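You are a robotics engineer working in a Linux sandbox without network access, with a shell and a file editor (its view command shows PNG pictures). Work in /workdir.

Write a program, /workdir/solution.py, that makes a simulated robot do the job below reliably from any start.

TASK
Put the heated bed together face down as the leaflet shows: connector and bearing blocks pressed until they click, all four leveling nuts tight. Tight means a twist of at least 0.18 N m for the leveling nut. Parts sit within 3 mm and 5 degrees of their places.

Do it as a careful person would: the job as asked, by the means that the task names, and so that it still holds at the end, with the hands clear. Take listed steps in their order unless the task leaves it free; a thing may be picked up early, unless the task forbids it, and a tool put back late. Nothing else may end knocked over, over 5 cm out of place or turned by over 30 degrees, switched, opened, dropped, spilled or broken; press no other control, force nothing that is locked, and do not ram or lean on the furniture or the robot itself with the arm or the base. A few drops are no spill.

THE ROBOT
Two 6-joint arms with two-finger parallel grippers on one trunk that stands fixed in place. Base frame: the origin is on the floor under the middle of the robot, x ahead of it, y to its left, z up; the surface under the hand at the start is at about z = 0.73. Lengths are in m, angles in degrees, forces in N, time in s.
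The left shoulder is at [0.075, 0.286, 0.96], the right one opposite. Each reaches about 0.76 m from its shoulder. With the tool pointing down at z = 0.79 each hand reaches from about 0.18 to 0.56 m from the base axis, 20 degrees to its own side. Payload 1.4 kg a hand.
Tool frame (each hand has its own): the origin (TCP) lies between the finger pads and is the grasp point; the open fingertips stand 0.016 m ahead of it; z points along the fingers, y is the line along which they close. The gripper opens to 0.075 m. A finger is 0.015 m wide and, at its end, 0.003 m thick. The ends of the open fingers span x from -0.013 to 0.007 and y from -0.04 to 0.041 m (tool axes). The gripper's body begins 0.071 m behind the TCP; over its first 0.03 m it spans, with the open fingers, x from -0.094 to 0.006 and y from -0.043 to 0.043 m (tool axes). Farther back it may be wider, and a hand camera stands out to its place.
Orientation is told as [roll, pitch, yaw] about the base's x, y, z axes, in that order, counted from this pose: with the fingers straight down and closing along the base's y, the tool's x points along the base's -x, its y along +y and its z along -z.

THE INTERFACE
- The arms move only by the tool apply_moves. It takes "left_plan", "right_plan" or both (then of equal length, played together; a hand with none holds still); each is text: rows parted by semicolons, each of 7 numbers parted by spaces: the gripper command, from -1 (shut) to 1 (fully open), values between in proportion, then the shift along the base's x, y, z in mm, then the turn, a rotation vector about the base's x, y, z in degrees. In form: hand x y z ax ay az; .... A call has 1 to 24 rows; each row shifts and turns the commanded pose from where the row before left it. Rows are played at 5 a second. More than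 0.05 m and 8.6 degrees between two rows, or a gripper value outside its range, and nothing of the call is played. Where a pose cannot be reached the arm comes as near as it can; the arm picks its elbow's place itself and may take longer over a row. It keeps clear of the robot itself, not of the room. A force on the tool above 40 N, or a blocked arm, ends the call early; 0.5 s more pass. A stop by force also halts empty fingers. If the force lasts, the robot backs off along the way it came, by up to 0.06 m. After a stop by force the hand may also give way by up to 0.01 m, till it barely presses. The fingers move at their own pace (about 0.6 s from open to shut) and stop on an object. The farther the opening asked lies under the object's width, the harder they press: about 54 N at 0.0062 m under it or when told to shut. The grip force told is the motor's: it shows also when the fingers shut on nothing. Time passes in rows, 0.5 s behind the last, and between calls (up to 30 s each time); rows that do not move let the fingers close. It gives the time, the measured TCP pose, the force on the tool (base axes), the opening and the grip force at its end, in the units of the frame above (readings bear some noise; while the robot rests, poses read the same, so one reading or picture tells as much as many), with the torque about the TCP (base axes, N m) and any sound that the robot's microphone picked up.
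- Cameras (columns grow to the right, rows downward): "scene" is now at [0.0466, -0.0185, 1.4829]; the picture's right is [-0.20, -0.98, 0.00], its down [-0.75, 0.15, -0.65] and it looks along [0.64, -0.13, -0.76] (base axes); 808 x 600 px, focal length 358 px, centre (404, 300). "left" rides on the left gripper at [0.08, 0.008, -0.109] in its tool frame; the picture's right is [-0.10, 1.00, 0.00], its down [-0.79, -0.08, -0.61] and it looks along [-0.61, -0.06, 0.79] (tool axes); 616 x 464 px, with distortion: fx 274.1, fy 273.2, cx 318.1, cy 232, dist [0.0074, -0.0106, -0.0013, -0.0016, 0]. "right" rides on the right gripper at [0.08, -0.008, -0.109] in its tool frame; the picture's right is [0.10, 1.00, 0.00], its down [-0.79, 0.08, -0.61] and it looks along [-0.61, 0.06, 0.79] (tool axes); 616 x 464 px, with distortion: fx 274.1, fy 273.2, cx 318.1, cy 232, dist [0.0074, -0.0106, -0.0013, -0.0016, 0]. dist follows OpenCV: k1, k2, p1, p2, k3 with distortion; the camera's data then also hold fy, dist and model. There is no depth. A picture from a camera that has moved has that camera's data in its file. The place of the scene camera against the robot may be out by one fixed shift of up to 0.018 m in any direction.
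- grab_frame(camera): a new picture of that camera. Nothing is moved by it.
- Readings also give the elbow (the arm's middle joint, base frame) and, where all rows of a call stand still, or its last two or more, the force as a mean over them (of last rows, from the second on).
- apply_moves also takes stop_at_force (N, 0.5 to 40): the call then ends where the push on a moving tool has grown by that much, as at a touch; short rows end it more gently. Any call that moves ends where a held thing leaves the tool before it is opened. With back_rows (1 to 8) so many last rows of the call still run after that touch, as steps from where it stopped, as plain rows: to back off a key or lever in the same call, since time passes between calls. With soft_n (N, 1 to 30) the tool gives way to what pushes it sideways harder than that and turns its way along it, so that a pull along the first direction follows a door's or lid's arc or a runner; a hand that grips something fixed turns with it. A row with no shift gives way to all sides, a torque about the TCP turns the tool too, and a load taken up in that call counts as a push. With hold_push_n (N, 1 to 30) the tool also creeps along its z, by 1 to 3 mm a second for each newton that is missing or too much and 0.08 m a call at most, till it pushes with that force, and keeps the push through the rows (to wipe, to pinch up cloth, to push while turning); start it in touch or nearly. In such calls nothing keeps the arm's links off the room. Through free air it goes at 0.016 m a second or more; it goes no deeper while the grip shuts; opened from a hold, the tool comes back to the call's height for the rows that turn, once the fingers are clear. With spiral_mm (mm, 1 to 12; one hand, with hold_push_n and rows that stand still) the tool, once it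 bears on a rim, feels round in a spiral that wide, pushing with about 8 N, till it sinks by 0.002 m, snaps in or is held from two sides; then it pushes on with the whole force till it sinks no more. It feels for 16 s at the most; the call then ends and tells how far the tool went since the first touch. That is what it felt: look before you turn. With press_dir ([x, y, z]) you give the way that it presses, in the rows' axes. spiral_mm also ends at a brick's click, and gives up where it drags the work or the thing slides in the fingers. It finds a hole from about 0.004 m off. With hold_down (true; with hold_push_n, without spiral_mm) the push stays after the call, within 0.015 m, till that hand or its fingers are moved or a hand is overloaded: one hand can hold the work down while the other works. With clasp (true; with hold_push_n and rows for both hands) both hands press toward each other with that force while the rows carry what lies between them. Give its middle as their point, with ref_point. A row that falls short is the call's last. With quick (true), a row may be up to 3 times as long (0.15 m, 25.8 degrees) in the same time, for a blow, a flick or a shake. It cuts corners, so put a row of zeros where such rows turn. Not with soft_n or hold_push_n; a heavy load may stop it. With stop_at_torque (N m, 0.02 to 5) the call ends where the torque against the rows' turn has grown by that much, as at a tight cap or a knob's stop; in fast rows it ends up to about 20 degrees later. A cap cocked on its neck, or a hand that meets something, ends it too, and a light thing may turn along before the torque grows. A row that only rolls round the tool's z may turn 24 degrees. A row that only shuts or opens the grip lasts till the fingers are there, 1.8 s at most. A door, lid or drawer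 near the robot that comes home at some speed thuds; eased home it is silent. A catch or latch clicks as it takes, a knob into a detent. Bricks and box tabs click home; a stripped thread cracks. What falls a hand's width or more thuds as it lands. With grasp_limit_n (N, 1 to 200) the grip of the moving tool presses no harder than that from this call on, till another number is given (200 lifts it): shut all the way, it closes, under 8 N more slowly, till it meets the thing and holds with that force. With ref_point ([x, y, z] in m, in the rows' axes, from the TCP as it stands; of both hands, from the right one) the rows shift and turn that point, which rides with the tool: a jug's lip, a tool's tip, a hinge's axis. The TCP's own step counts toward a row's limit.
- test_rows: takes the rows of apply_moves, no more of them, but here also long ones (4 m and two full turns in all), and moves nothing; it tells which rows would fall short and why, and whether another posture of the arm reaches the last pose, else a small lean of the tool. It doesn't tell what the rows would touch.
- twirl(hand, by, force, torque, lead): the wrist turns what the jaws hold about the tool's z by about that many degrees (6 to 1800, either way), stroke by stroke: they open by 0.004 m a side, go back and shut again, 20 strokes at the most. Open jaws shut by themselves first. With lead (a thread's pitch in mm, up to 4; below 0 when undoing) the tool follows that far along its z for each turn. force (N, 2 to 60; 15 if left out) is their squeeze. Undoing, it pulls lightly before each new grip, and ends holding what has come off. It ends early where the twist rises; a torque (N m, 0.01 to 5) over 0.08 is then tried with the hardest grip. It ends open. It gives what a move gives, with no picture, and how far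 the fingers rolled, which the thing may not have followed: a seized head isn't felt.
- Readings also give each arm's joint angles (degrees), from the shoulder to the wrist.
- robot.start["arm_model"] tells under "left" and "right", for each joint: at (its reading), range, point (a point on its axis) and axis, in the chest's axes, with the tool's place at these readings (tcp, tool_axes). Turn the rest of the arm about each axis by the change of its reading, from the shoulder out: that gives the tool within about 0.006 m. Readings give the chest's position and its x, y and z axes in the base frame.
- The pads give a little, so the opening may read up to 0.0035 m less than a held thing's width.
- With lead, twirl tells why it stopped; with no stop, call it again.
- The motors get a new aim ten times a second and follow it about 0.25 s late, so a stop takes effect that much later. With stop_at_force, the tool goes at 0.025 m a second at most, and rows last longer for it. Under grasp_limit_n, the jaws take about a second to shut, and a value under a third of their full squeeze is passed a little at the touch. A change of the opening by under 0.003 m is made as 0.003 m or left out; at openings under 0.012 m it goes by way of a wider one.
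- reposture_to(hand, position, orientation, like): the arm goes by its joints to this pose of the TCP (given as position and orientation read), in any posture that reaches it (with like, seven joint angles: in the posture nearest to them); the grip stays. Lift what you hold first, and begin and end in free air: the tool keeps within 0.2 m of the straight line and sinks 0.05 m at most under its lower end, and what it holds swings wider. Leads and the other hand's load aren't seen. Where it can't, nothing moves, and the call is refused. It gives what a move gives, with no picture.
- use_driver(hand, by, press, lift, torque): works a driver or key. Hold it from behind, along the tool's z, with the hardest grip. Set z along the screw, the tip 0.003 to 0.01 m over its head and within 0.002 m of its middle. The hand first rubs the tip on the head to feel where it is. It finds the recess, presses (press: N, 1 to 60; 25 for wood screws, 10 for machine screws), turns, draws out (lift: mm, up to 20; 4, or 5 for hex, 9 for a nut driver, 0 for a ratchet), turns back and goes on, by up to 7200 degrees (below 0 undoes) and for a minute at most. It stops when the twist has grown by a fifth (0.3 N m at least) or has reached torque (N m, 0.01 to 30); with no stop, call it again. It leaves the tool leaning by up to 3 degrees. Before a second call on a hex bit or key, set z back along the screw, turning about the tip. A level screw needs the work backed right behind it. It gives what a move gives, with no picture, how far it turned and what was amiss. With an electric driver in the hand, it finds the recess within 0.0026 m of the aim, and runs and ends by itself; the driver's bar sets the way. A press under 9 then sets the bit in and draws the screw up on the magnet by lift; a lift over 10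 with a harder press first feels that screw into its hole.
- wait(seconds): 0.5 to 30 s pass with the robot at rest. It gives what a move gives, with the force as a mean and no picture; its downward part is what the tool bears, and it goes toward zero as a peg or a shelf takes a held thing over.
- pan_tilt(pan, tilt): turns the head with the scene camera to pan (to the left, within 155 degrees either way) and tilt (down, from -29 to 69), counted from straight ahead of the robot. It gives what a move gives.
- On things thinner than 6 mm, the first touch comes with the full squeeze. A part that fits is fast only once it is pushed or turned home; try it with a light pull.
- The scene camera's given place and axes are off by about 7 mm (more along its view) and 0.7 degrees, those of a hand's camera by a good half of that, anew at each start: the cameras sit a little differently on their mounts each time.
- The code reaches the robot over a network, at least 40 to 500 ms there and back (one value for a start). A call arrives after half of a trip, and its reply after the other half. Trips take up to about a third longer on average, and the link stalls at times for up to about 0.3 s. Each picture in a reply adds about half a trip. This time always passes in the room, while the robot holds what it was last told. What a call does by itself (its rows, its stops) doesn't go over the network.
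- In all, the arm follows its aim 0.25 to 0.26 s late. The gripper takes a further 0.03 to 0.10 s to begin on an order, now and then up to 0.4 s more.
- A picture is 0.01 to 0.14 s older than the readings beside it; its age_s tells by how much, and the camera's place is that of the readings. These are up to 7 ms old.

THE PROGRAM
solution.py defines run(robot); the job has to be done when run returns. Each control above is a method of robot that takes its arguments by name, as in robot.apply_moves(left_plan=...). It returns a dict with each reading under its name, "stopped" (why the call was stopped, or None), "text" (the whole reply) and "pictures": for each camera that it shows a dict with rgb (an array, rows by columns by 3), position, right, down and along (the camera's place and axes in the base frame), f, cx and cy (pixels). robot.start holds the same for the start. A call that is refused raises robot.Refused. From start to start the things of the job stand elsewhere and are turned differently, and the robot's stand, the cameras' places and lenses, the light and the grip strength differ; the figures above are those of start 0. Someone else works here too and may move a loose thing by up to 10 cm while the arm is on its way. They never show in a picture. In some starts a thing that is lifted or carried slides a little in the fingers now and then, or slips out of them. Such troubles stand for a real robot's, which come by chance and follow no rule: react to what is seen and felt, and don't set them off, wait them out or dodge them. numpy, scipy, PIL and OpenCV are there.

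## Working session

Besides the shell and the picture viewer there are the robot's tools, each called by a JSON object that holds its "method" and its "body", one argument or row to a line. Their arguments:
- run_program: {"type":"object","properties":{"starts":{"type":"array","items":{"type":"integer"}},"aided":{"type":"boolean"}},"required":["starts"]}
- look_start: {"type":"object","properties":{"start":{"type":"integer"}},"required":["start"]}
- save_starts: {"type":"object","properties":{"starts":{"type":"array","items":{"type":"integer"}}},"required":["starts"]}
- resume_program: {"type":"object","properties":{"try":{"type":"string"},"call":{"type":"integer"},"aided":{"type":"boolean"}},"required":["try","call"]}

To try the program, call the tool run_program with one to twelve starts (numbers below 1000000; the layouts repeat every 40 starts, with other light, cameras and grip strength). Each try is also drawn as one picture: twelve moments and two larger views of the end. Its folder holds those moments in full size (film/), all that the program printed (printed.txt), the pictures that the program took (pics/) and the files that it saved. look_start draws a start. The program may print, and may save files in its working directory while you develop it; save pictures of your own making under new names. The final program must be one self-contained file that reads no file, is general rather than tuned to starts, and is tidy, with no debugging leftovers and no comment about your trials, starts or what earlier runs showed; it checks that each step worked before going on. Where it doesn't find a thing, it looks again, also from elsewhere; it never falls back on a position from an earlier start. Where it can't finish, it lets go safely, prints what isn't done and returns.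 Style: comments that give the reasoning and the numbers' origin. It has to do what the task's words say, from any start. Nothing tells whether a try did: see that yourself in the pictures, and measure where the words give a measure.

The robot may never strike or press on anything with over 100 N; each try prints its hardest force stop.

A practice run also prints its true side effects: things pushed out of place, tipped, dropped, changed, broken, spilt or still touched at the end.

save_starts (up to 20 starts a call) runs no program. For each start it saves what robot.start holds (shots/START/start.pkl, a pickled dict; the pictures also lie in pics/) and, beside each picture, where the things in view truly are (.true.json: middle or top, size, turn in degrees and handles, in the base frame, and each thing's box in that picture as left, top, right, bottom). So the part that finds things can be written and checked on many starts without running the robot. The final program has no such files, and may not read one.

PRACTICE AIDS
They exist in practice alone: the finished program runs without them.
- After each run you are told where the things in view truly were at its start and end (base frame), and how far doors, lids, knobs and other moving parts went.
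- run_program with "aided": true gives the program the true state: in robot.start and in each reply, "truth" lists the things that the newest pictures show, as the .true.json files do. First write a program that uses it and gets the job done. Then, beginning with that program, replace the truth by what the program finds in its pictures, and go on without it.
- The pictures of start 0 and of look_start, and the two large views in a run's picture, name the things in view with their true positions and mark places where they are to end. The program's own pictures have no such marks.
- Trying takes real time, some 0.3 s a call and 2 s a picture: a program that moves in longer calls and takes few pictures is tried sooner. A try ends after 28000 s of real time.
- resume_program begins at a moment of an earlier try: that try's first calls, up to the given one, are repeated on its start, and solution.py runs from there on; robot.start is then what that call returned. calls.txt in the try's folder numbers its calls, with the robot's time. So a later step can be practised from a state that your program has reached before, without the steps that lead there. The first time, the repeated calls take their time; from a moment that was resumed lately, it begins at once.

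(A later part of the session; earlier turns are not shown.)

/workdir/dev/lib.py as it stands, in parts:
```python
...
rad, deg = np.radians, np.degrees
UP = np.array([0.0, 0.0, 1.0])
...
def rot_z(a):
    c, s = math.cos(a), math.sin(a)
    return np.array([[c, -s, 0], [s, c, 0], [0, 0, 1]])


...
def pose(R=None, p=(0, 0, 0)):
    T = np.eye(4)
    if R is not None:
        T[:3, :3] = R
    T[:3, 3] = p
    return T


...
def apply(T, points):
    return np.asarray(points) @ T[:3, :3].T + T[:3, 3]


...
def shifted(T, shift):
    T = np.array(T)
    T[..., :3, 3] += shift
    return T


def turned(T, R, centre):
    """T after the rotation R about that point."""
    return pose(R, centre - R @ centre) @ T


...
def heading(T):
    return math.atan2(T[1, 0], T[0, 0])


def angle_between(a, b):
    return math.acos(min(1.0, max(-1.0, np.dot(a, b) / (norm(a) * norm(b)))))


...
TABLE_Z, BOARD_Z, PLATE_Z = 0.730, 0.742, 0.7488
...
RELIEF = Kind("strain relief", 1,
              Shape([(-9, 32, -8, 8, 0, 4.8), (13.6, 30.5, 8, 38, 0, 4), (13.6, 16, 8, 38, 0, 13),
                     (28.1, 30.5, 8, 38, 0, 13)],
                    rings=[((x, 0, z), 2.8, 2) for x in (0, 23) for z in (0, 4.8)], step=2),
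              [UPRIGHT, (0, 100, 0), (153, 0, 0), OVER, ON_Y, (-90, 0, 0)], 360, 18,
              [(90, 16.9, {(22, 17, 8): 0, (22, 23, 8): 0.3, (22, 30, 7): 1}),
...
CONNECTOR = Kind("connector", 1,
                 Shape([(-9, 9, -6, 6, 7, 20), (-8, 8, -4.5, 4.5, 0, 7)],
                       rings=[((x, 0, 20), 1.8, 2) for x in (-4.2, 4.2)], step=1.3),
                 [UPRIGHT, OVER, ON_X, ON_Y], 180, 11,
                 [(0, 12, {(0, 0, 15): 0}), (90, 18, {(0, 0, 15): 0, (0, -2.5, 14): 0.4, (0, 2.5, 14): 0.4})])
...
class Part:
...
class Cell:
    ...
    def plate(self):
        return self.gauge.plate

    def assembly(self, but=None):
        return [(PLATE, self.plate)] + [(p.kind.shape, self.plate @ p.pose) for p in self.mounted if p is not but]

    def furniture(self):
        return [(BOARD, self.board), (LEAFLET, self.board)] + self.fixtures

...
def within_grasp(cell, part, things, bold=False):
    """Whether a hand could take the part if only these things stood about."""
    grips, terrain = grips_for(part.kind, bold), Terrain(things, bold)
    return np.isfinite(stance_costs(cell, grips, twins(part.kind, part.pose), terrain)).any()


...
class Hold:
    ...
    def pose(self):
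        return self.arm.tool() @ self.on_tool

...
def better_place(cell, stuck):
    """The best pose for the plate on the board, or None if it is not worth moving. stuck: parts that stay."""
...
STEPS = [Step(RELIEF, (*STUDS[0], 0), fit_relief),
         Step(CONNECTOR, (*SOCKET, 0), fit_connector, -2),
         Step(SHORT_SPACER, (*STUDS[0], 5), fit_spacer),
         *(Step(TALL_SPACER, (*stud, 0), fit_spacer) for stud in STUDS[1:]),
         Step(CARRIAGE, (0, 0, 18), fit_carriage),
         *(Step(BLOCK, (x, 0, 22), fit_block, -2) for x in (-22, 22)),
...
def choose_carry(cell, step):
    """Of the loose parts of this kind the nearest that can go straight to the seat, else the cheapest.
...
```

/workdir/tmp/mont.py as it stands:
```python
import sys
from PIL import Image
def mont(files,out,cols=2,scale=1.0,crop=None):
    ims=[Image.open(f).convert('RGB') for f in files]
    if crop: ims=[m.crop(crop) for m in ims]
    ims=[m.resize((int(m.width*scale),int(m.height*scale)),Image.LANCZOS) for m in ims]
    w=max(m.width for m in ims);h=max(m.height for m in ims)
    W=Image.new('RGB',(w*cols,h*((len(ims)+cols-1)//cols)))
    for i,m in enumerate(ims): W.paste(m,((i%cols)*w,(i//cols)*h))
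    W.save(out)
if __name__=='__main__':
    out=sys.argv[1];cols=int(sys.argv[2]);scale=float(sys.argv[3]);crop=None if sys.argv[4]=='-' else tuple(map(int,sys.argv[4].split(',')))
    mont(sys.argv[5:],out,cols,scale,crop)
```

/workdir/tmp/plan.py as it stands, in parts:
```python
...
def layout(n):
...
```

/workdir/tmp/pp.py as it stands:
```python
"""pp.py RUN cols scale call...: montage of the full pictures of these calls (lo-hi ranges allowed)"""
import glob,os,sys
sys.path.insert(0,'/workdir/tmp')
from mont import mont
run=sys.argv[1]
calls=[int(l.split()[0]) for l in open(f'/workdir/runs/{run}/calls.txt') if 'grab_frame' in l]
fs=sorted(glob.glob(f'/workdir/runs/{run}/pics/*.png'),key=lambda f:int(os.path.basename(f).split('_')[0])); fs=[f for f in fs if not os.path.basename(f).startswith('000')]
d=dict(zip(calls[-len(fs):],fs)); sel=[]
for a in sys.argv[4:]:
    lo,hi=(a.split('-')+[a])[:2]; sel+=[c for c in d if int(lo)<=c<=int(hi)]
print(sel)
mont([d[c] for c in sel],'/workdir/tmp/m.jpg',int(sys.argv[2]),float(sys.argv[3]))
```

```bash
cd /workdir; cat > tmp/d161.py <<'EOF'
import sys; sys.argv=['x']
exec(open('/workdir/tmp/plan.py').read().split("if __name__")[0])
import os
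n=161%40
c=layout(n)
print('plate',c.plate[:3,3]*1e3,deg(heading(c.plate)))
for p in c.loose: print(p.kind.name,p.centre*1e3,deg(angle_between(p.pose[:3,2],UP)),deg(heading(p.pose)))
EOF
timeout 200 python3 -u tmp/d161.py; timeout 100 python3 -u tmp/pp.py 048_start161 3 0.8 43 62 65 67 70 72 75 77 79 81 83 86 88 91 93 95 97 100 102 104 106 108 110 112 114 116 118 120 122 >/dev/null; ls runs/048_start161/pics | head -50; cat src/65_survey.py
```

```text
plate [ 505. -138.  749.] 95.0
strain relief [326.   7. 748.] 0.0 136.0
tall spacer [290. 269. 739.] 0.0 64.0
tall spacer [344.  82. 751.] 0.0 -115.0
short spacer [432. 231. 748.] 0.0 5.0
tall spacer [384. -58. 751.] 0.0 18.0
carriage [507. 103. 756.] 0.0 -90.0
connector [313. -70. 748.] 90.0 22.0
bearing block [ 356. -200.  754.] 0.0 -84.0
bearing block [ 385. -304.  754.] 0.0 -54.0
leveling nut [ 297. -232.  748.] 0.0 96.00000000000001
leveling nut [ 496. -425.  748.] 0.0 -87.0
leveling nut [ 484. -273.  748.] 0.0 19.0
leveling nut [ 432. -412.  748.] 0.0 164.0
000_left.json
000_left.png
000_right.json
000_right.png
000_scene.json
000_scene.png
005_scene.json
005_scene.png
008_left.json
008_left.png
010_left.json
010_left.png
013_left.json
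013_left.png
017_left.json
017_left.png
019_left.json
019_left.png
022_left.json
022_left.png
024_left.json
024_left.png
027_left.json
027_left.png
029_left.json
029_left.png
033_right.json
033_right.png
036_right.json
036_right.png
038_right.json
038_right.png
041_right.json
041_right.png
043_right.json
043_right.png
047_right.json
047_right.png
049_right.json
049_right.png
052_right.json
052_right.png
055_right.json
055_right.png
059_left.json
059_left.png
062_left.json
062_left.png
064_left.json
064_left.png


# ---------------------------------------------------------------------------
# Keeping track of the loose parts, which may also be dropped or moved by others.
# ---------------------------------------------------------------------------

FITS = 0.38  # a part's edges match with 0.5 to 1, anything else with under 0.2


def missing(cell, kind):
    return kind.count - sum(part.kind is kind for part in cell.loose + cell.mounted)


def known_parts(cell):
    return cell.loose + [Part(part.kind, cell.plate @ part.pose) for part in cell.mounted]


def examine(cell, kind, point, thorough=False):
    """Looks closely at the point from two sides. If that leaves a doubt, or with thorough shows nothing, also from
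    a third. A part of this kind that is there is entered among the loose ones and returned."""
    arm = cell.nearer_arm(point)
    blockers = [(shape, T) for shape, T in cell.assembly() if norm(T[:3, 3] - point) < shape.radius + 0.06]
    views, T = [cell.look_at(arm, point)], None
    for last in (False, True):
        views.append(cell.look_at(arm, point, views))
        T, score, clear = fit_part(kind, views, cell.board, point, blockers, T)
        part = Part(kind, T)
        P('examine', kind.name, last, score, point * 1e3, part.centre * 1e3, 'tilt', deg(angle_between(T[:3, 2], UP)), truth_gap(cell, part)); shot(views[-1], kind, T, f'ex {score:.2f}')  #D
        if any(p.kind is kind and norm(p.centre - part.centre) < max(10 * MM, 1.3 * kind.spot * (p not in cell.loose))
               for p in known_parts(cell)):  # it is one that is known already
            return None
        # The black plate round an orange spacer can pass for a nut, but that would have to lie inside the assembly.
        depths = [-shape.distance(apply(inverse(place) @ T, kind.shape.points)).min() for shape, place in blockers]
        score *= kind is not NUT or max(depths, default=0) < 2.5 * MM
        if score > FITS and (last or (clear and score > FITS + 0.1)):
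            cell.loose.append(part)
            if kind is CARRIAGE and not cell.fixtures:
                cell.fixtures.append((RAILS, T))
            return part
        if score < 0.22 and not thorough:
            break
    return None


def overview(cell, attempt):
    """Three wide pictures of each half of the board and what lies round it; at each attempt from elsewhere."""
    random, views = np.random.default_rng(attempt), []
    for out, arm in zip((-1, 1), cell.arms.values()):
        for x, y in ((0.08, -0.14), (0.31, -0.13), (0.2, 0.08)):
            point = apply(cell.board, np.r_[(out * x, y) + random.uniform(-0.06, 0.06, 2) * (attempt > 0), 0])
            point[0] = max(point[0], 0.28)
            if viewpoints(arm, point, rad(22), 0.3):
                views.append(cell.look_at(arm, point, distance=0.3))
    for view, part in itertools.product(views, cell.mounted):
        if part.kind is not CARRIAGE:  # being higher than the table, they would show as spots beside their places
            view.cover(apply(cell.plate @ part.pose, part.kind.shape.corners), 2)
    return views


def best_first(cell, kind, candidates):
    """The spots' places by their strength. Each look in vain counts against a place, so that others get a turn."""
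    def promise(spot):
        return spot[0] * 0.6 ** sum(other is kind and norm(point - spot[1]) < 20 * MM for other, point in cell.blanks)

    return [point for _, point in sorted(candidates, key=promise, reverse=True)]


def survey(cell, attempts=2):
    """Brings the list of loose parts up to date. Parts that still show where they were are taken as unmoved."""
    for attempt in range(len(cell.mishaps), len(cell.mishaps) + attempts):
        kinds = [kind for kind in KINDS if sum(part.kind is kind for part in cell.mounted) < kind.count]
        found = spots(overview(cell, attempt), cell.board, kinds) if kinds else {}
        for kind, candidates in found.items():
            places = best_first(cell, kind, candidates)
            P('spots', kind.name, [(round(float(s), 2), *(p[:2] * 1e3).round().astype(int).tolist()) for s, p in sorted(candidates, key=lambda c: -c[0])[:kind.count + 2]])  #D
            for part in [part for part in cell.loose if part.kind is kind]:
                if part in cell.doubtful or all(norm((point - part.centre)[:2]) > 15 * MM for point in places):
                    cell.loose.remove(part)
                    places.insert(0, part.centre)
            misses = []
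            for point in places:
                taken = [p for p in known_parts(cell) if norm((p.centre - point)[:2]) < (p.kind.spot or 0.02) + 5 * MM]
                if missing(cell, kind) and len(misses) < 4 and not taken:
                    if all(norm(point - other) > 10 * MM for other in misses):
                        if not examine(cell, kind, point, thorough=attempt > 0):
                            misses.append(point)
            cell.blanks += [(kind, point) for point in misses]
        cell.doubtful = []
        if not any(missing(cell, kind) for kind in KINDS):
            return
```

```bash
cd /workdir; cat > tmp/d161.py <<'EOF'
import sys; sys.argv=['x']
exec(open('/workdir/tmp/plan.py').read().split("if __name__")[0])
c=layout(1)
rel=[p for p in c.loose if p.kind is RELIEF][0]; c.loose.remove(rel); c.mounted.append(Part(RELIEF,STEPS[0].seat))
con=[p for p in c.loose if p.kind is CONNECTOR][0]
print('goal', better_place(c,[]))
g=better_place(c,[])
c.gauge.plate=pose(rot_z(heading(g)),(.462,-.152,PLATE_Z))
print(deg(heading(g)))
base=con.pose.copy()
for yaw in range(-180,180,30):
    T=turned(base,np.array([0,0,rad(yaw)]),con.centre) if False else pose(rot_z(rad(yaw))@base[:3,:3])
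    T=shifted(T,np.array([.317,-.131,.748])-apply(T,CONNECTOR.shape.centre)); con.pose=T
    out=[]
    try:
        p,k=choose_carry(c,STEPS[1]); out.append((p.kind.name,k.arm.side,round(float(k.cost),1),k.final,k.bold))
    except Trouble as e: out.append(str(e))
    print(yaw+22,out,within_grasp(c,con,c.furniture()+c.assembly(),True),within_grasp(c,con,c.furniture(),True),flush=True)
EOF
timeout 500 python3 -u tmp/d161.py
```

```text
goal [[-0. -1.  0.  0.]
 [ 1. -0.  0. -0.]
 [ 0.  0.  1.  1.]
 [ 0.  0.  0.  1.]]
102.50000000000001
-158 [('connector', 'right', 7.5, False, False)] True True
-128 [('connector', 'right', 10.7, False, False)] True True
-98 [('connector', 'right', 10.7, False, False)] True True
-68 [('connector', 'right', 10.7, False, False)] True True
-38 [('connector', 'right', 9.5, False, False)] True True
-8 [('connector', 'right', 8.1, False, False)] True True
22 [('connector', 'right', 9.1, False, False)] True True
52 [('connector', 'right', 10.7, False, False)] True True
82 [('connector', 'right', 10.7, False, False)] True True
112 [('connector', 'right', 8.7, False, False)] True True
142 [('connector', 'left', 8.1, False, False)] True True
172 [('connector', 'right', 7.6, False, False)] True True
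```

```bash
cd /workdir; timeout 100 python3 -u tmp/pp.py 048_start161 4 0.6 37 62 79 81 83 86 88 97 126 145 147 151
```

```text
[37, 62, 79, 81, 83, 86, 88, 97, 126, 145, 147, 151]
```

View /workdir/tmp/m.jpg

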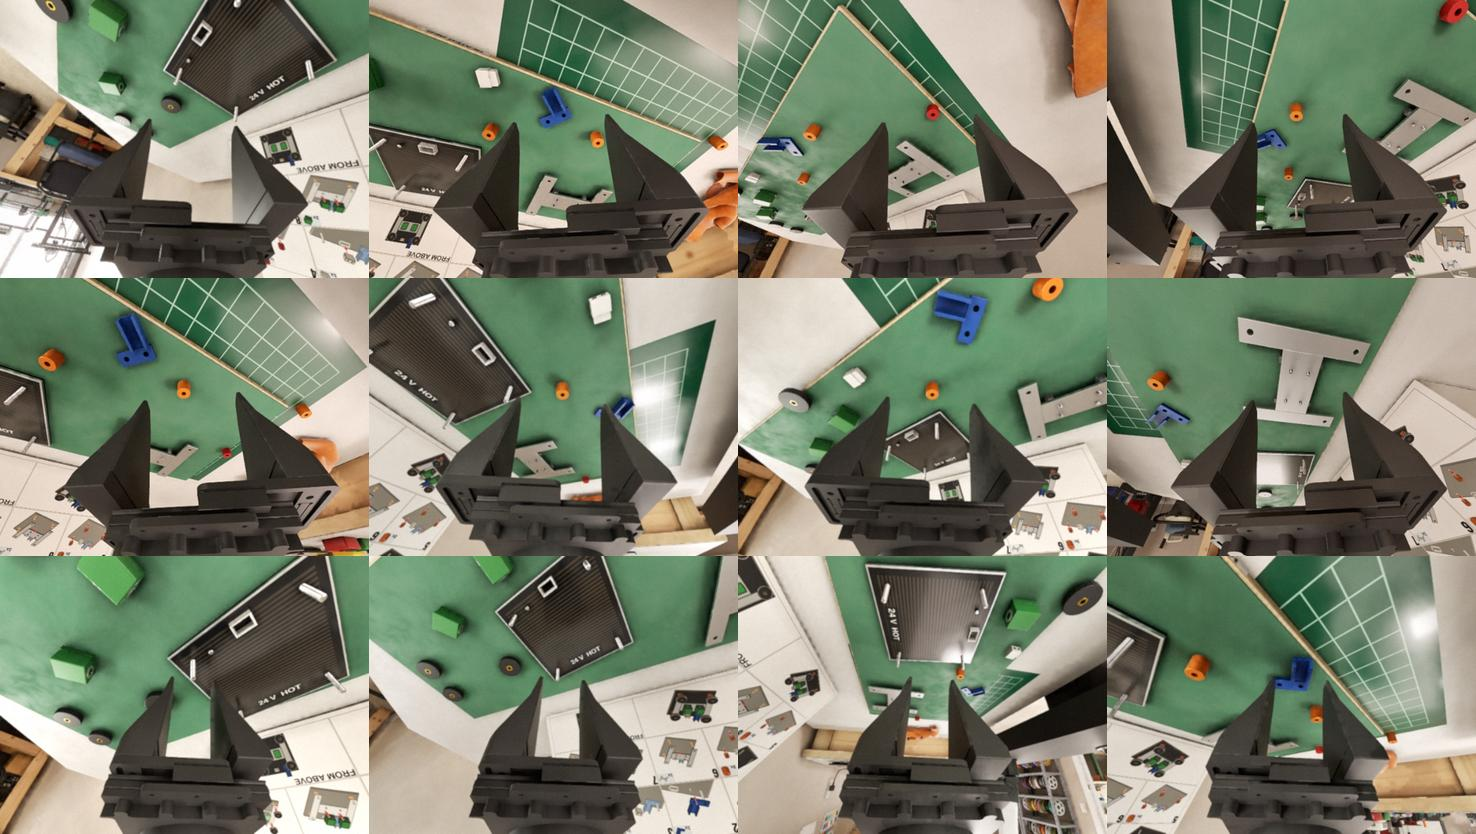

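```bash
cd /workdir; timeout 100 python3 -u tmp/pp.py 048_start161 5 0.5 65 67 70 72 75 77 185 190 202 217-262; sed -n 180,264p runs/048_start161/calls.txt | awk '{printf "%s:%s:%s ", $1,$2,substr($4,1,5)}'
```

```text
[65, 67, 70, 72, 75, 77, 185, 190, 202, 217, 219, 221, 224, 226, 228, 231, 233, 235, 238, 240, 243, 248, 258]
180:375.1:apply 181:375.2:grab_ 182:376.7:apply 183:378.3:apply 184:380.2:apply 185:380.4:grab_ 186:387.3:apply 187:388.9:apply 188:393.8:apply 189:394.7:repos 190:394.9:grab_ 191:396.4:apply 192:397.7:apply 193:399.0:apply 194:399.9:repos 195:401.1:apply 196:402.4:apply 197:403.7:apply 198:405.0:apply 199:406.3:apply 200:407.6:apply 201:408.4:repos 202:408.6:grab_ 203:410.1:apply 204:411.4:apply 205:412.3:repos 206:413.6:apply 207:414.9:apply 208:415.8:repos 209:417.1:apply 210:418.5:apply 211:420.0:apply 212:421.7:apply 213:423.8:apply 214:428.3:apply 215:431.8:apply 216:433.2:apply 217:433.4:grab_ 218:437.9:apply 219:438.1:grab_ 220:440.3:apply 221:440.5:grab_ 222:445.1:apply 223:449.2:apply 224:449.4:grab_ 225:452.4:apply 226:452.6:grab_ 227:455.0:apply 228:455.2:grab_ 229:458.8:apply 230:461.5:apply 231:461.8:grab_ 232:464.6:apply 233:464.8:grab_ 234:467.9:apply 235:468.1:grab_ 236:471.5:apply 237:475.4:apply 238:475.6:grab_ 239:479.6:apply 240:479.7:grab_ 241:485.9:apply 242:487.6:apply 243:487.7:grab_ 244:497.4:apply 245:502.9:apply 246:503.9:apply 247:504.8:repos 248:505.0:grab_ 249:506.4:apply 250:507.7:apply 251:508.6:repos 252:509.9:apply 253:511.4:apply 254:512.7:apply 255:514.0:apply 256:515.3:apply 257:516.6:apply 258:516.8:grab_ 259:518.4:apply 260:519.9:apply 261:521.4:apply 262:523.5:apply 263:528.4:apply 264:531.9:apply 
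```

View /workdir/tmp/m.jpg

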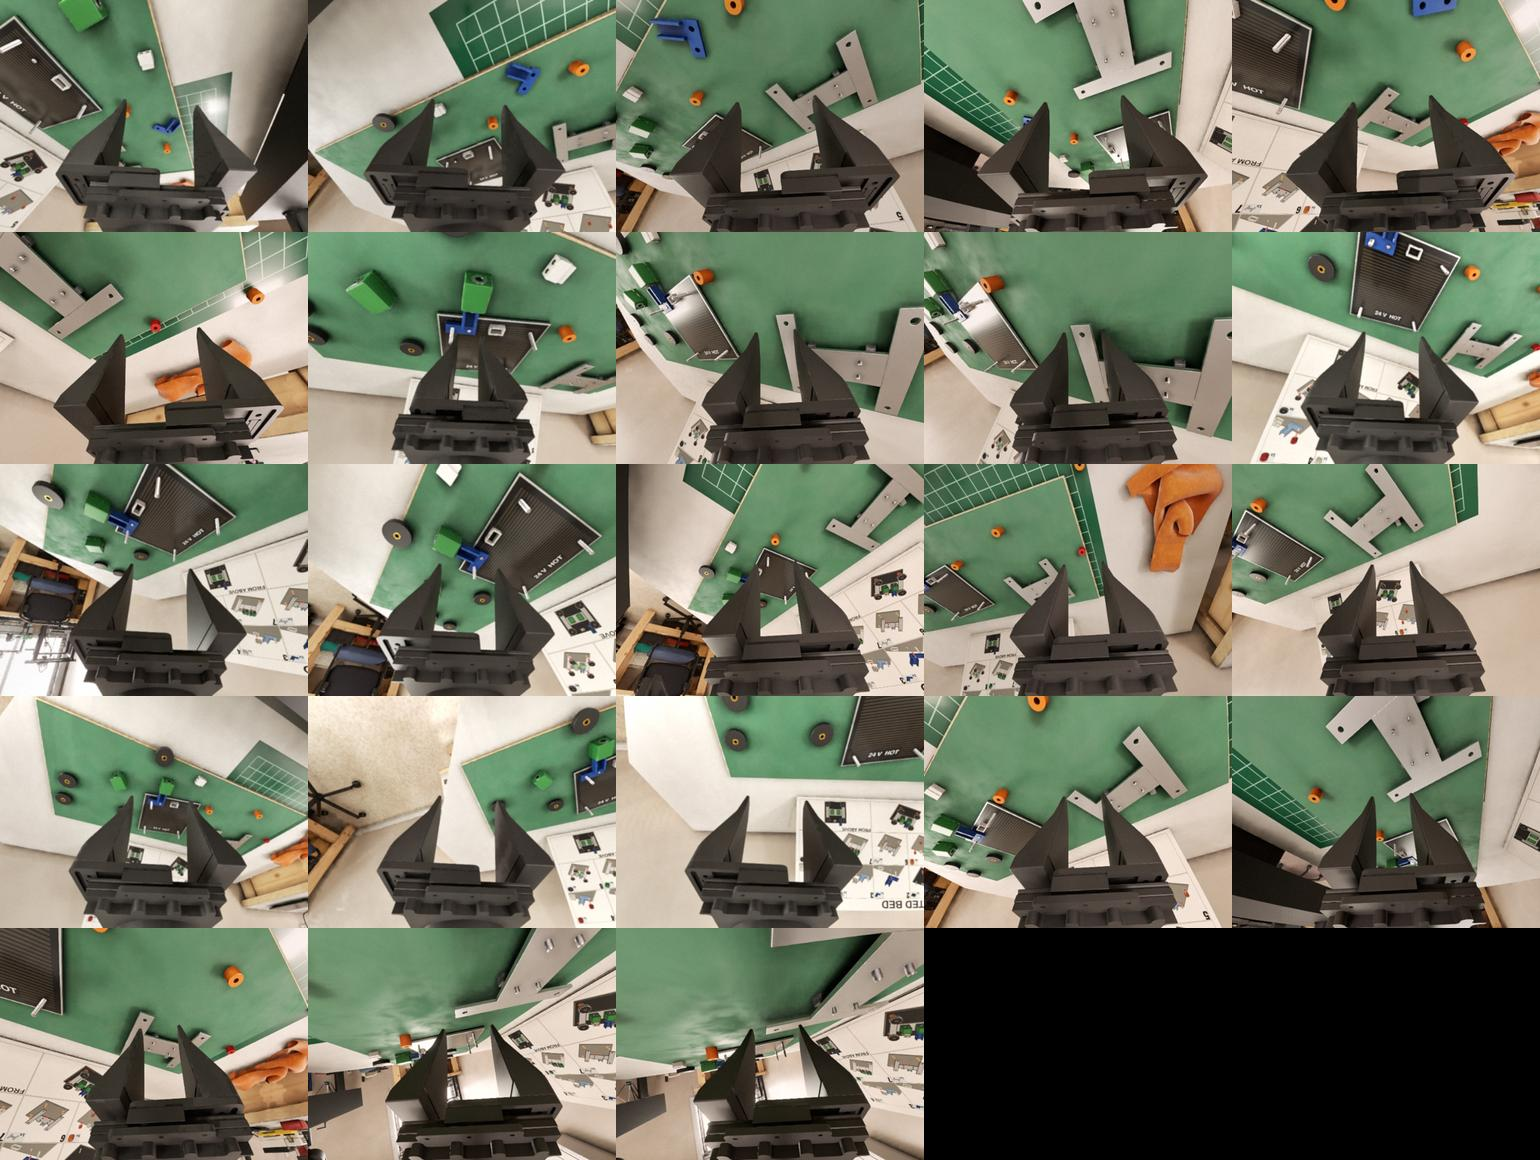

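```bash
cd /workdir; for d in runs/04[5-8]_*; do f=$(ls -tr $d/pics/*.png | head -1); l=$(ls -tr $d/pics/*.png | tail -1); echo $d $(stat -c %y $d/solution.py | cut -c12-19) $(stat -c %y $f | cut -c12-19) $(stat -c %y $l | cut -c12-19) $(tail -1 $d/calls.txt | cut -d' ' -f1,2); done; grep -n "KINDS =" -B2 -A3 src/15_parts.py; grep -n "KINDS" src/*.py; sed -n 1,126p src/15_parts.py
```

```text
runs/045_start150 08:25:41 00:00:00 00:00:00 1375 2521.6
runs/045_start151 08:25:15 00:00:00 00:00:00 1333 2398.3
runs/045_start152 08:25:14 00:00:00 00:00:00 1504 2740.3
runs/045_start153 08:25:42 00:00:00 00:00:00 1300 2333.5
runs/045_start154 08:25:15 00:00:00 00:00:00 1630 3058.2
runs/045_start155 08:25:15 00:00:00 00:00:00 1346 2490.2
runs/045_start156 08:25:38 00:00:00 00:00:00 1393 2602.9
runs/045_start157 08:26:06 00:00:00 00:00:00 1381 2465.1
runs/045_start158 08:25:43 00:00:00 00:00:00 1500 2608.8
runs/045_start159 08:26:00 00:00:00 00:00:00 1371 2687.3
runs/046_start114 10:26:17 00:00:00 00:00:00 211 452.8
runs/046_start234 10:26:17 00:00:00 00:00:00 189 353.7
runs/046_start34 10:26:16 00:00:00 00:00:00 159 313.3
runs/047_start114 11:03:18 00:00:00 00:00:00 195 419.0
runs/047_start274 11:03:18 00:00:00 00:00:00 222 526.7
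runs/047_start34 11:03:18 00:00:00 00:00:00 200 384.0
runs/048_start160 11:21:15 00:00:00 00:00:00 1726 3358.9
runs/048_start161 11:21:42 00:00:00 00:00:00 420 864.4
runs/048_start162 11:21:15 00:00:00 00:00:00 1522 2560.6
runs/048_start163 11:21:16 00:00:00 00:00:00 1599 2897.8
runs/048_start164 11:21:40 00:00:00 00:00:00 1370 2545.6
runs/048_start165 11:22:07 00:00:00 00:00:00 1663 3113.6
runs/048_start166 11:22:06 00:00:00 00:00:00 1360 2560.0
runs/048_start167 11:21:41 00:00:00 00:00:00 1540 3098.9
runs/048_start168 11:21:14 00:00:00 00:00:00 1276 2253.8
runs/048_start194 11:21:39 00:00:00 00:00:00 1347 2440.7
69-           Shape(rods=[(0, 0, 19, 3, 12.4), (0, 0, 7, 0, 3)], rings=[((0, 0, 12.6), r, 2) for r in (2.5, 4.9)], step=2),
70-           [UPRIGHT, OVER, ON_Y], 0, 19, [(0, 38, {(0, 0, 7.7): 0, (0, 0, 9.5): 0.4})])
71:KINDS = (RELIEF, CONNECTOR, SHORT_SPACER, TALL_SPACER, CARRIAGE, BLOCK, NUT)
72-# A block's four sides and a nut's two faces have much the same edges: these poses put one in another's place.
73-# Marks tell them apart, the bearings' steel ends and the ring of brass; each with its centre, radius and normal.
74-LOOK_ALIKES = {BLOCK: [turned(np.eye(4), rot_y(k * np.pi / 2), 12.3 * MM * UP) for k in range(4)],
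src/15_parts.py:71:KINDS = (RELIEF, CONNECTOR, SHORT_SPACER, TALL_SPACER, CARRIAGE, BLOCK, NUT)
src/65_survey.py:71:        kinds = [kind for kind in KINDS if sum(part.kind is kind for part in cell.mounted) < kind.count]
src/65_survey.py:89:        if not any(missing(cell, kind) for kind in KINDS):


# ---------------------------------------------------------------------------
# The things of the job, in mm, measured by fitting edges in close-up pictures.
# A part's origin is under its middle (the relief's: under its stud hole), as it
# stands in the assembly. The plate's origin is the middle of its upper face,
# with the socket towards +y. The board's +y points away from the robot.
# ---------------------------------------------------------------------------

# Heights are counted from the plate, which the cameras measure best; the table is "at about 0.73".
TABLE_Z, BOARD_Z, PLATE_Z = 0.730, 0.742, 0.7488
STUDS = [(-55, 55), (55, 55), (55, -55), (-55, -55)]
SOCKET = (5, 60)
BOARD = Shape([(-350, 350, -150, 150, -12, 0)], step=20)
BOARD_HALF = BOARD.corners[:, :2].max(0)
PLATE = Shape([(-75, 75, -75, 75, -6.8, 0), (-5.4, 15.4, 53.1, 66.9, 0, 7)],
              [(x, y, 2.7, 0, 31) for x, y in STUDS] + [(-32, 55, 2.5, 0, 7)], step=4)
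# The leaflet leans back by 27 degrees from a foot 50 mm behind the board; here as four steps.
LEAFLET = Shape([(-260, 260, 185 + z / 2, 400, -12, z + 65) for z in (0, 65, 130, 195)], step=100)
# The two rails on which the carriage waits, in its axes.
RAILS = Shape([(x - 5, x + 5, -32, 32, -9, -0.5) for x in (-29, 29)], step=20)


class Kind:
    """A kind of part. rests: the ways it can lie, as turns from upright. period: the turn about its upright
    after which it looks the same, 0 if it is round. spot: its radius as a spot of colour on the table.
    holds: where it can be pinched: the turn of the closing line from its y, its width there, and points in
    the middle between the pads, each with a cost for being a poorer one."""

    def __init__(self, name, count, shape, rests, period, spot, holds):
        self.name, self.count, self.shape, self.period, self.spot = name, count, shape, rad(period), spot * MM
        self.rests, self.holds = [rot(rad(r)) for r in rests], holds


def spacer_shape(height):
    return Shape(rods=[(0, 0, 7.8, 0, height)], rings=[((0, 0, z), 2.8, 2) for z in (0, height)])


UPRIGHT, OVER, ON_X, ON_Y = (0, 0, 0), (180, 0, 0), (0, 90, 0), (90, 0, 0)
RELIEF = Kind("strain relief", 1,
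              Shape([(-9, 32, -8, 8, 0, 4.8), (13.6, 30.5, 8, 38, 0, 4), (13.6, 16, 8, 38, 0, 13),
                     (28.1, 30.5, 8, 38, 0, 13)],
                    rings=[((x, 0, z), 2.8, 2) for x in (0, 23) for z in (0, 4.8)], step=2),
              [UPRIGHT, (0, 100, 0), (153, 0, 0), OVER, ON_Y, (-90, 0, 0)], 360, 18,
              [(90, 16.9, {(22, 17, 8): 0, (22, 23, 8): 0.3, (22, 30, 7): 1}),
               (0, 16, {(-2, 0, 5): 0.5, (2, 0, 5): 0.5})])
CONNECTOR = Kind("connector", 1,
                 Shape([(-9, 9, -6, 6, 7, 20), (-8, 8, -4.5, 4.5, 0, 7)],
                       rings=[((x, 0, 20), 1.8, 2) for x in (-4.2, 4.2)], step=1.3),
                 [UPRIGHT, OVER, ON_X, ON_Y], 180, 11,
                 [(0, 12, {(0, 0, 15): 0}), (90, 18, {(0, 0, 15): 0, (0, -2.5, 14): 0.4, (0, 2.5, 14): 0.4})])
SHORT_SPACER = Kind("short spacer", 1, spacer_shape(13), [UPRIGHT, ON_Y], 0, 9, [(0, 16, {(0, 0, 7.5): 0})])
TALL_SPACER = Kind("tall spacer", 3, spacer_shape(18), [UPRIGHT, ON_Y], 0, 10,
                   [(0, 16, {(0, 0, 9): 0, (0, 0, 12): 0.1})])
CARRIAGE = Kind("carriage", 1,
                Shape([(44, 66, -66, 66, 0, 4), (-66, -44, -66, 66, 0, 4), (-44, 44, -22, 22, 0, 4)],
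                      [(x, y, 2, 4, 10) for x in (-22, 22) for y in (-10, 10)],
                      [((x, y, 4), 2.9, 2) for x, y in STUDS], step=4),
                [UPRIGHT], 180, 0,
                [(0, 44, {(0, 0, 3): 0}), (90, 22, {(x, y, 3): 1.5 for x in (-55, 55) for y in (-42, 42)})])
# A block is 26 x 32 x 25, but its rounded edges show a little further in.
SEAM = [(12.6 * x, 15.85 * y, 6.8) for x, y in ((1, 1), (-1, 1), (-1, -1), (1, -1))]
BLOCK = Kind("bearing block", 2,
             Shape([(-12.6, 12.6, -15.85, 15.85, 0, 24.55)],
                   rings=[((0, y, 16.2), r, 1) for y in (-16.7, 16.7) for r in (3.8, 7.6)],
                   lines=list(zip(SEAM, SEAM[1:] + SEAM[:1])), step=2),
             [UPRIGHT, OVER, ON_X, ON_Y], 180, 17, [(0, 32, {(0, 0, 14): 0}), (90, 26, {(0, 0, 14): 0})])
NUT = Kind("leveling nut", 4,
           Shape(rods=[(0, 0, 19, 3, 12.4), (0, 0, 7, 0, 3)], rings=[((0, 0, 12.6), r, 2) for r in (2.5, 4.9)], step=2),
           [UPRIGHT, OVER, ON_Y], 0, 19, [(0, 38, {(0, 0, 7.7): 0, (0, 0, 9.5): 0.4})])
KINDS = (RELIEF, CONNECTOR, SHORT_SPACER, TALL_SPACER, CARRIAGE, BLOCK, NUT)
# A block's four sides and a nut's two faces have much the same edges: these poses put one in another's place.
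# Marks tell them apart, the bearings' steel ends and the ring of brass; each with its centre, radius and normal.
LOOK_ALIKES = {BLOCK: [turned(np.eye(4), rot_y(k * np.pi / 2), 12.3 * MM * UP) for k in range(4)],
               NUT: [turned(np.eye(4), rot_x(k * np.pi), 7.7 * MM * UP) for k in range(2)]}
MARKS = {BLOCK: [((0, 16.7 * out, 16.2), 6, (0, out, 0)) for out in (1, -1)], NUT: [((0, 0, 12.6), 3.7, (0, 0, 1))]}
# How high over their seats these sit before they are pressed in or screwed down.
START_HEIGHTS = {CONNECTOR: 1.5 * MM, BLOCK: 1.5 * MM, NUT: 5 * MM}


class Part:
    def __init__(self, kind, T):
        self.kind, self.pose = kind, T
        self.raised, self.tight = 0.0, False  # once mounted: how high it still sits, and whether it is done with

    @property
    def centre(self):
        return apply(self.pose, self.kind.shape.centre)


def lowest(kind, T):
    return apply(T, kind.shape.corners)[:, 2].min()


def highest(kind, T):
    return apply(T, kind.shape.corners)[:, 2].max()


def finger(opening, side):
    """The corners of one finger, in mm: 3 mm thick at its tip, 26 mm at its root on the camera's side."""
    return np.array([(x, side * (opening / MM / 2 + y), z) for x, z, thick in
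                     ((6.5, 16, 3), (-7, 16, 3), (6.5, -58, 26), (-94, -58, 9)) for y in (0, thick)])


@functools.lru_cache(None)
def gripper_points(opening_mm):
    """Points on the skin of the hand, close together near the fingertips; and for each, how far it has to keep
    from things beside it and below it. That grows by 4 in 100 from the tips, for a lean of 2 degrees, and
    beyond the fingers also makes up for the gaps between the points."""
    points = []
    for side in (1, -1):
        corners = finger(opening_mm * MM, side)
        for z in (16, 13, 10, 6, 2, -3, -9, -16, -24, -34, -46, -58):
            share = (16 - z) / 74
            near = corners[0:2] + share * (corners[4:6] - corners[0:2])
            far = corners[2:4] + share * (corners[6:8] - corners[2:4])
            points += [a + t * (b - a) for a, b in zip(near, far) for t in np.linspace(0, 1, 3 + int(6 * share))]
    on_fingers = len(points)
    points += itertools.product(np.linspace(-94, 6, 5), np.linspace(-45, 45, 4), (-62, -101))  # body
    points += itertools.product((-76, -12), (-32, 32), (-140, -200))                           # wrist
    camera = rot_y(rad(-38))  # a 30 mm cube behind the lens, which sits 8 mm to one side or the other
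    points += [camera @ p + (80, 0, -109) for p in itertools.product((-16, 16), (-25, 0, 25), (1, -32))]
    points = np.array(points, float)
    lean = 0.04 * np.maximum(np.hypot(points[:, 0], points[:, 2] - 16) - 7, 0)
    beyond = np.arange(len(points)) >= on_fingers
    return points * MM, (lean + 8 * beyond) * MM, (1.2 + lean + 2 * beyond) * MM
```

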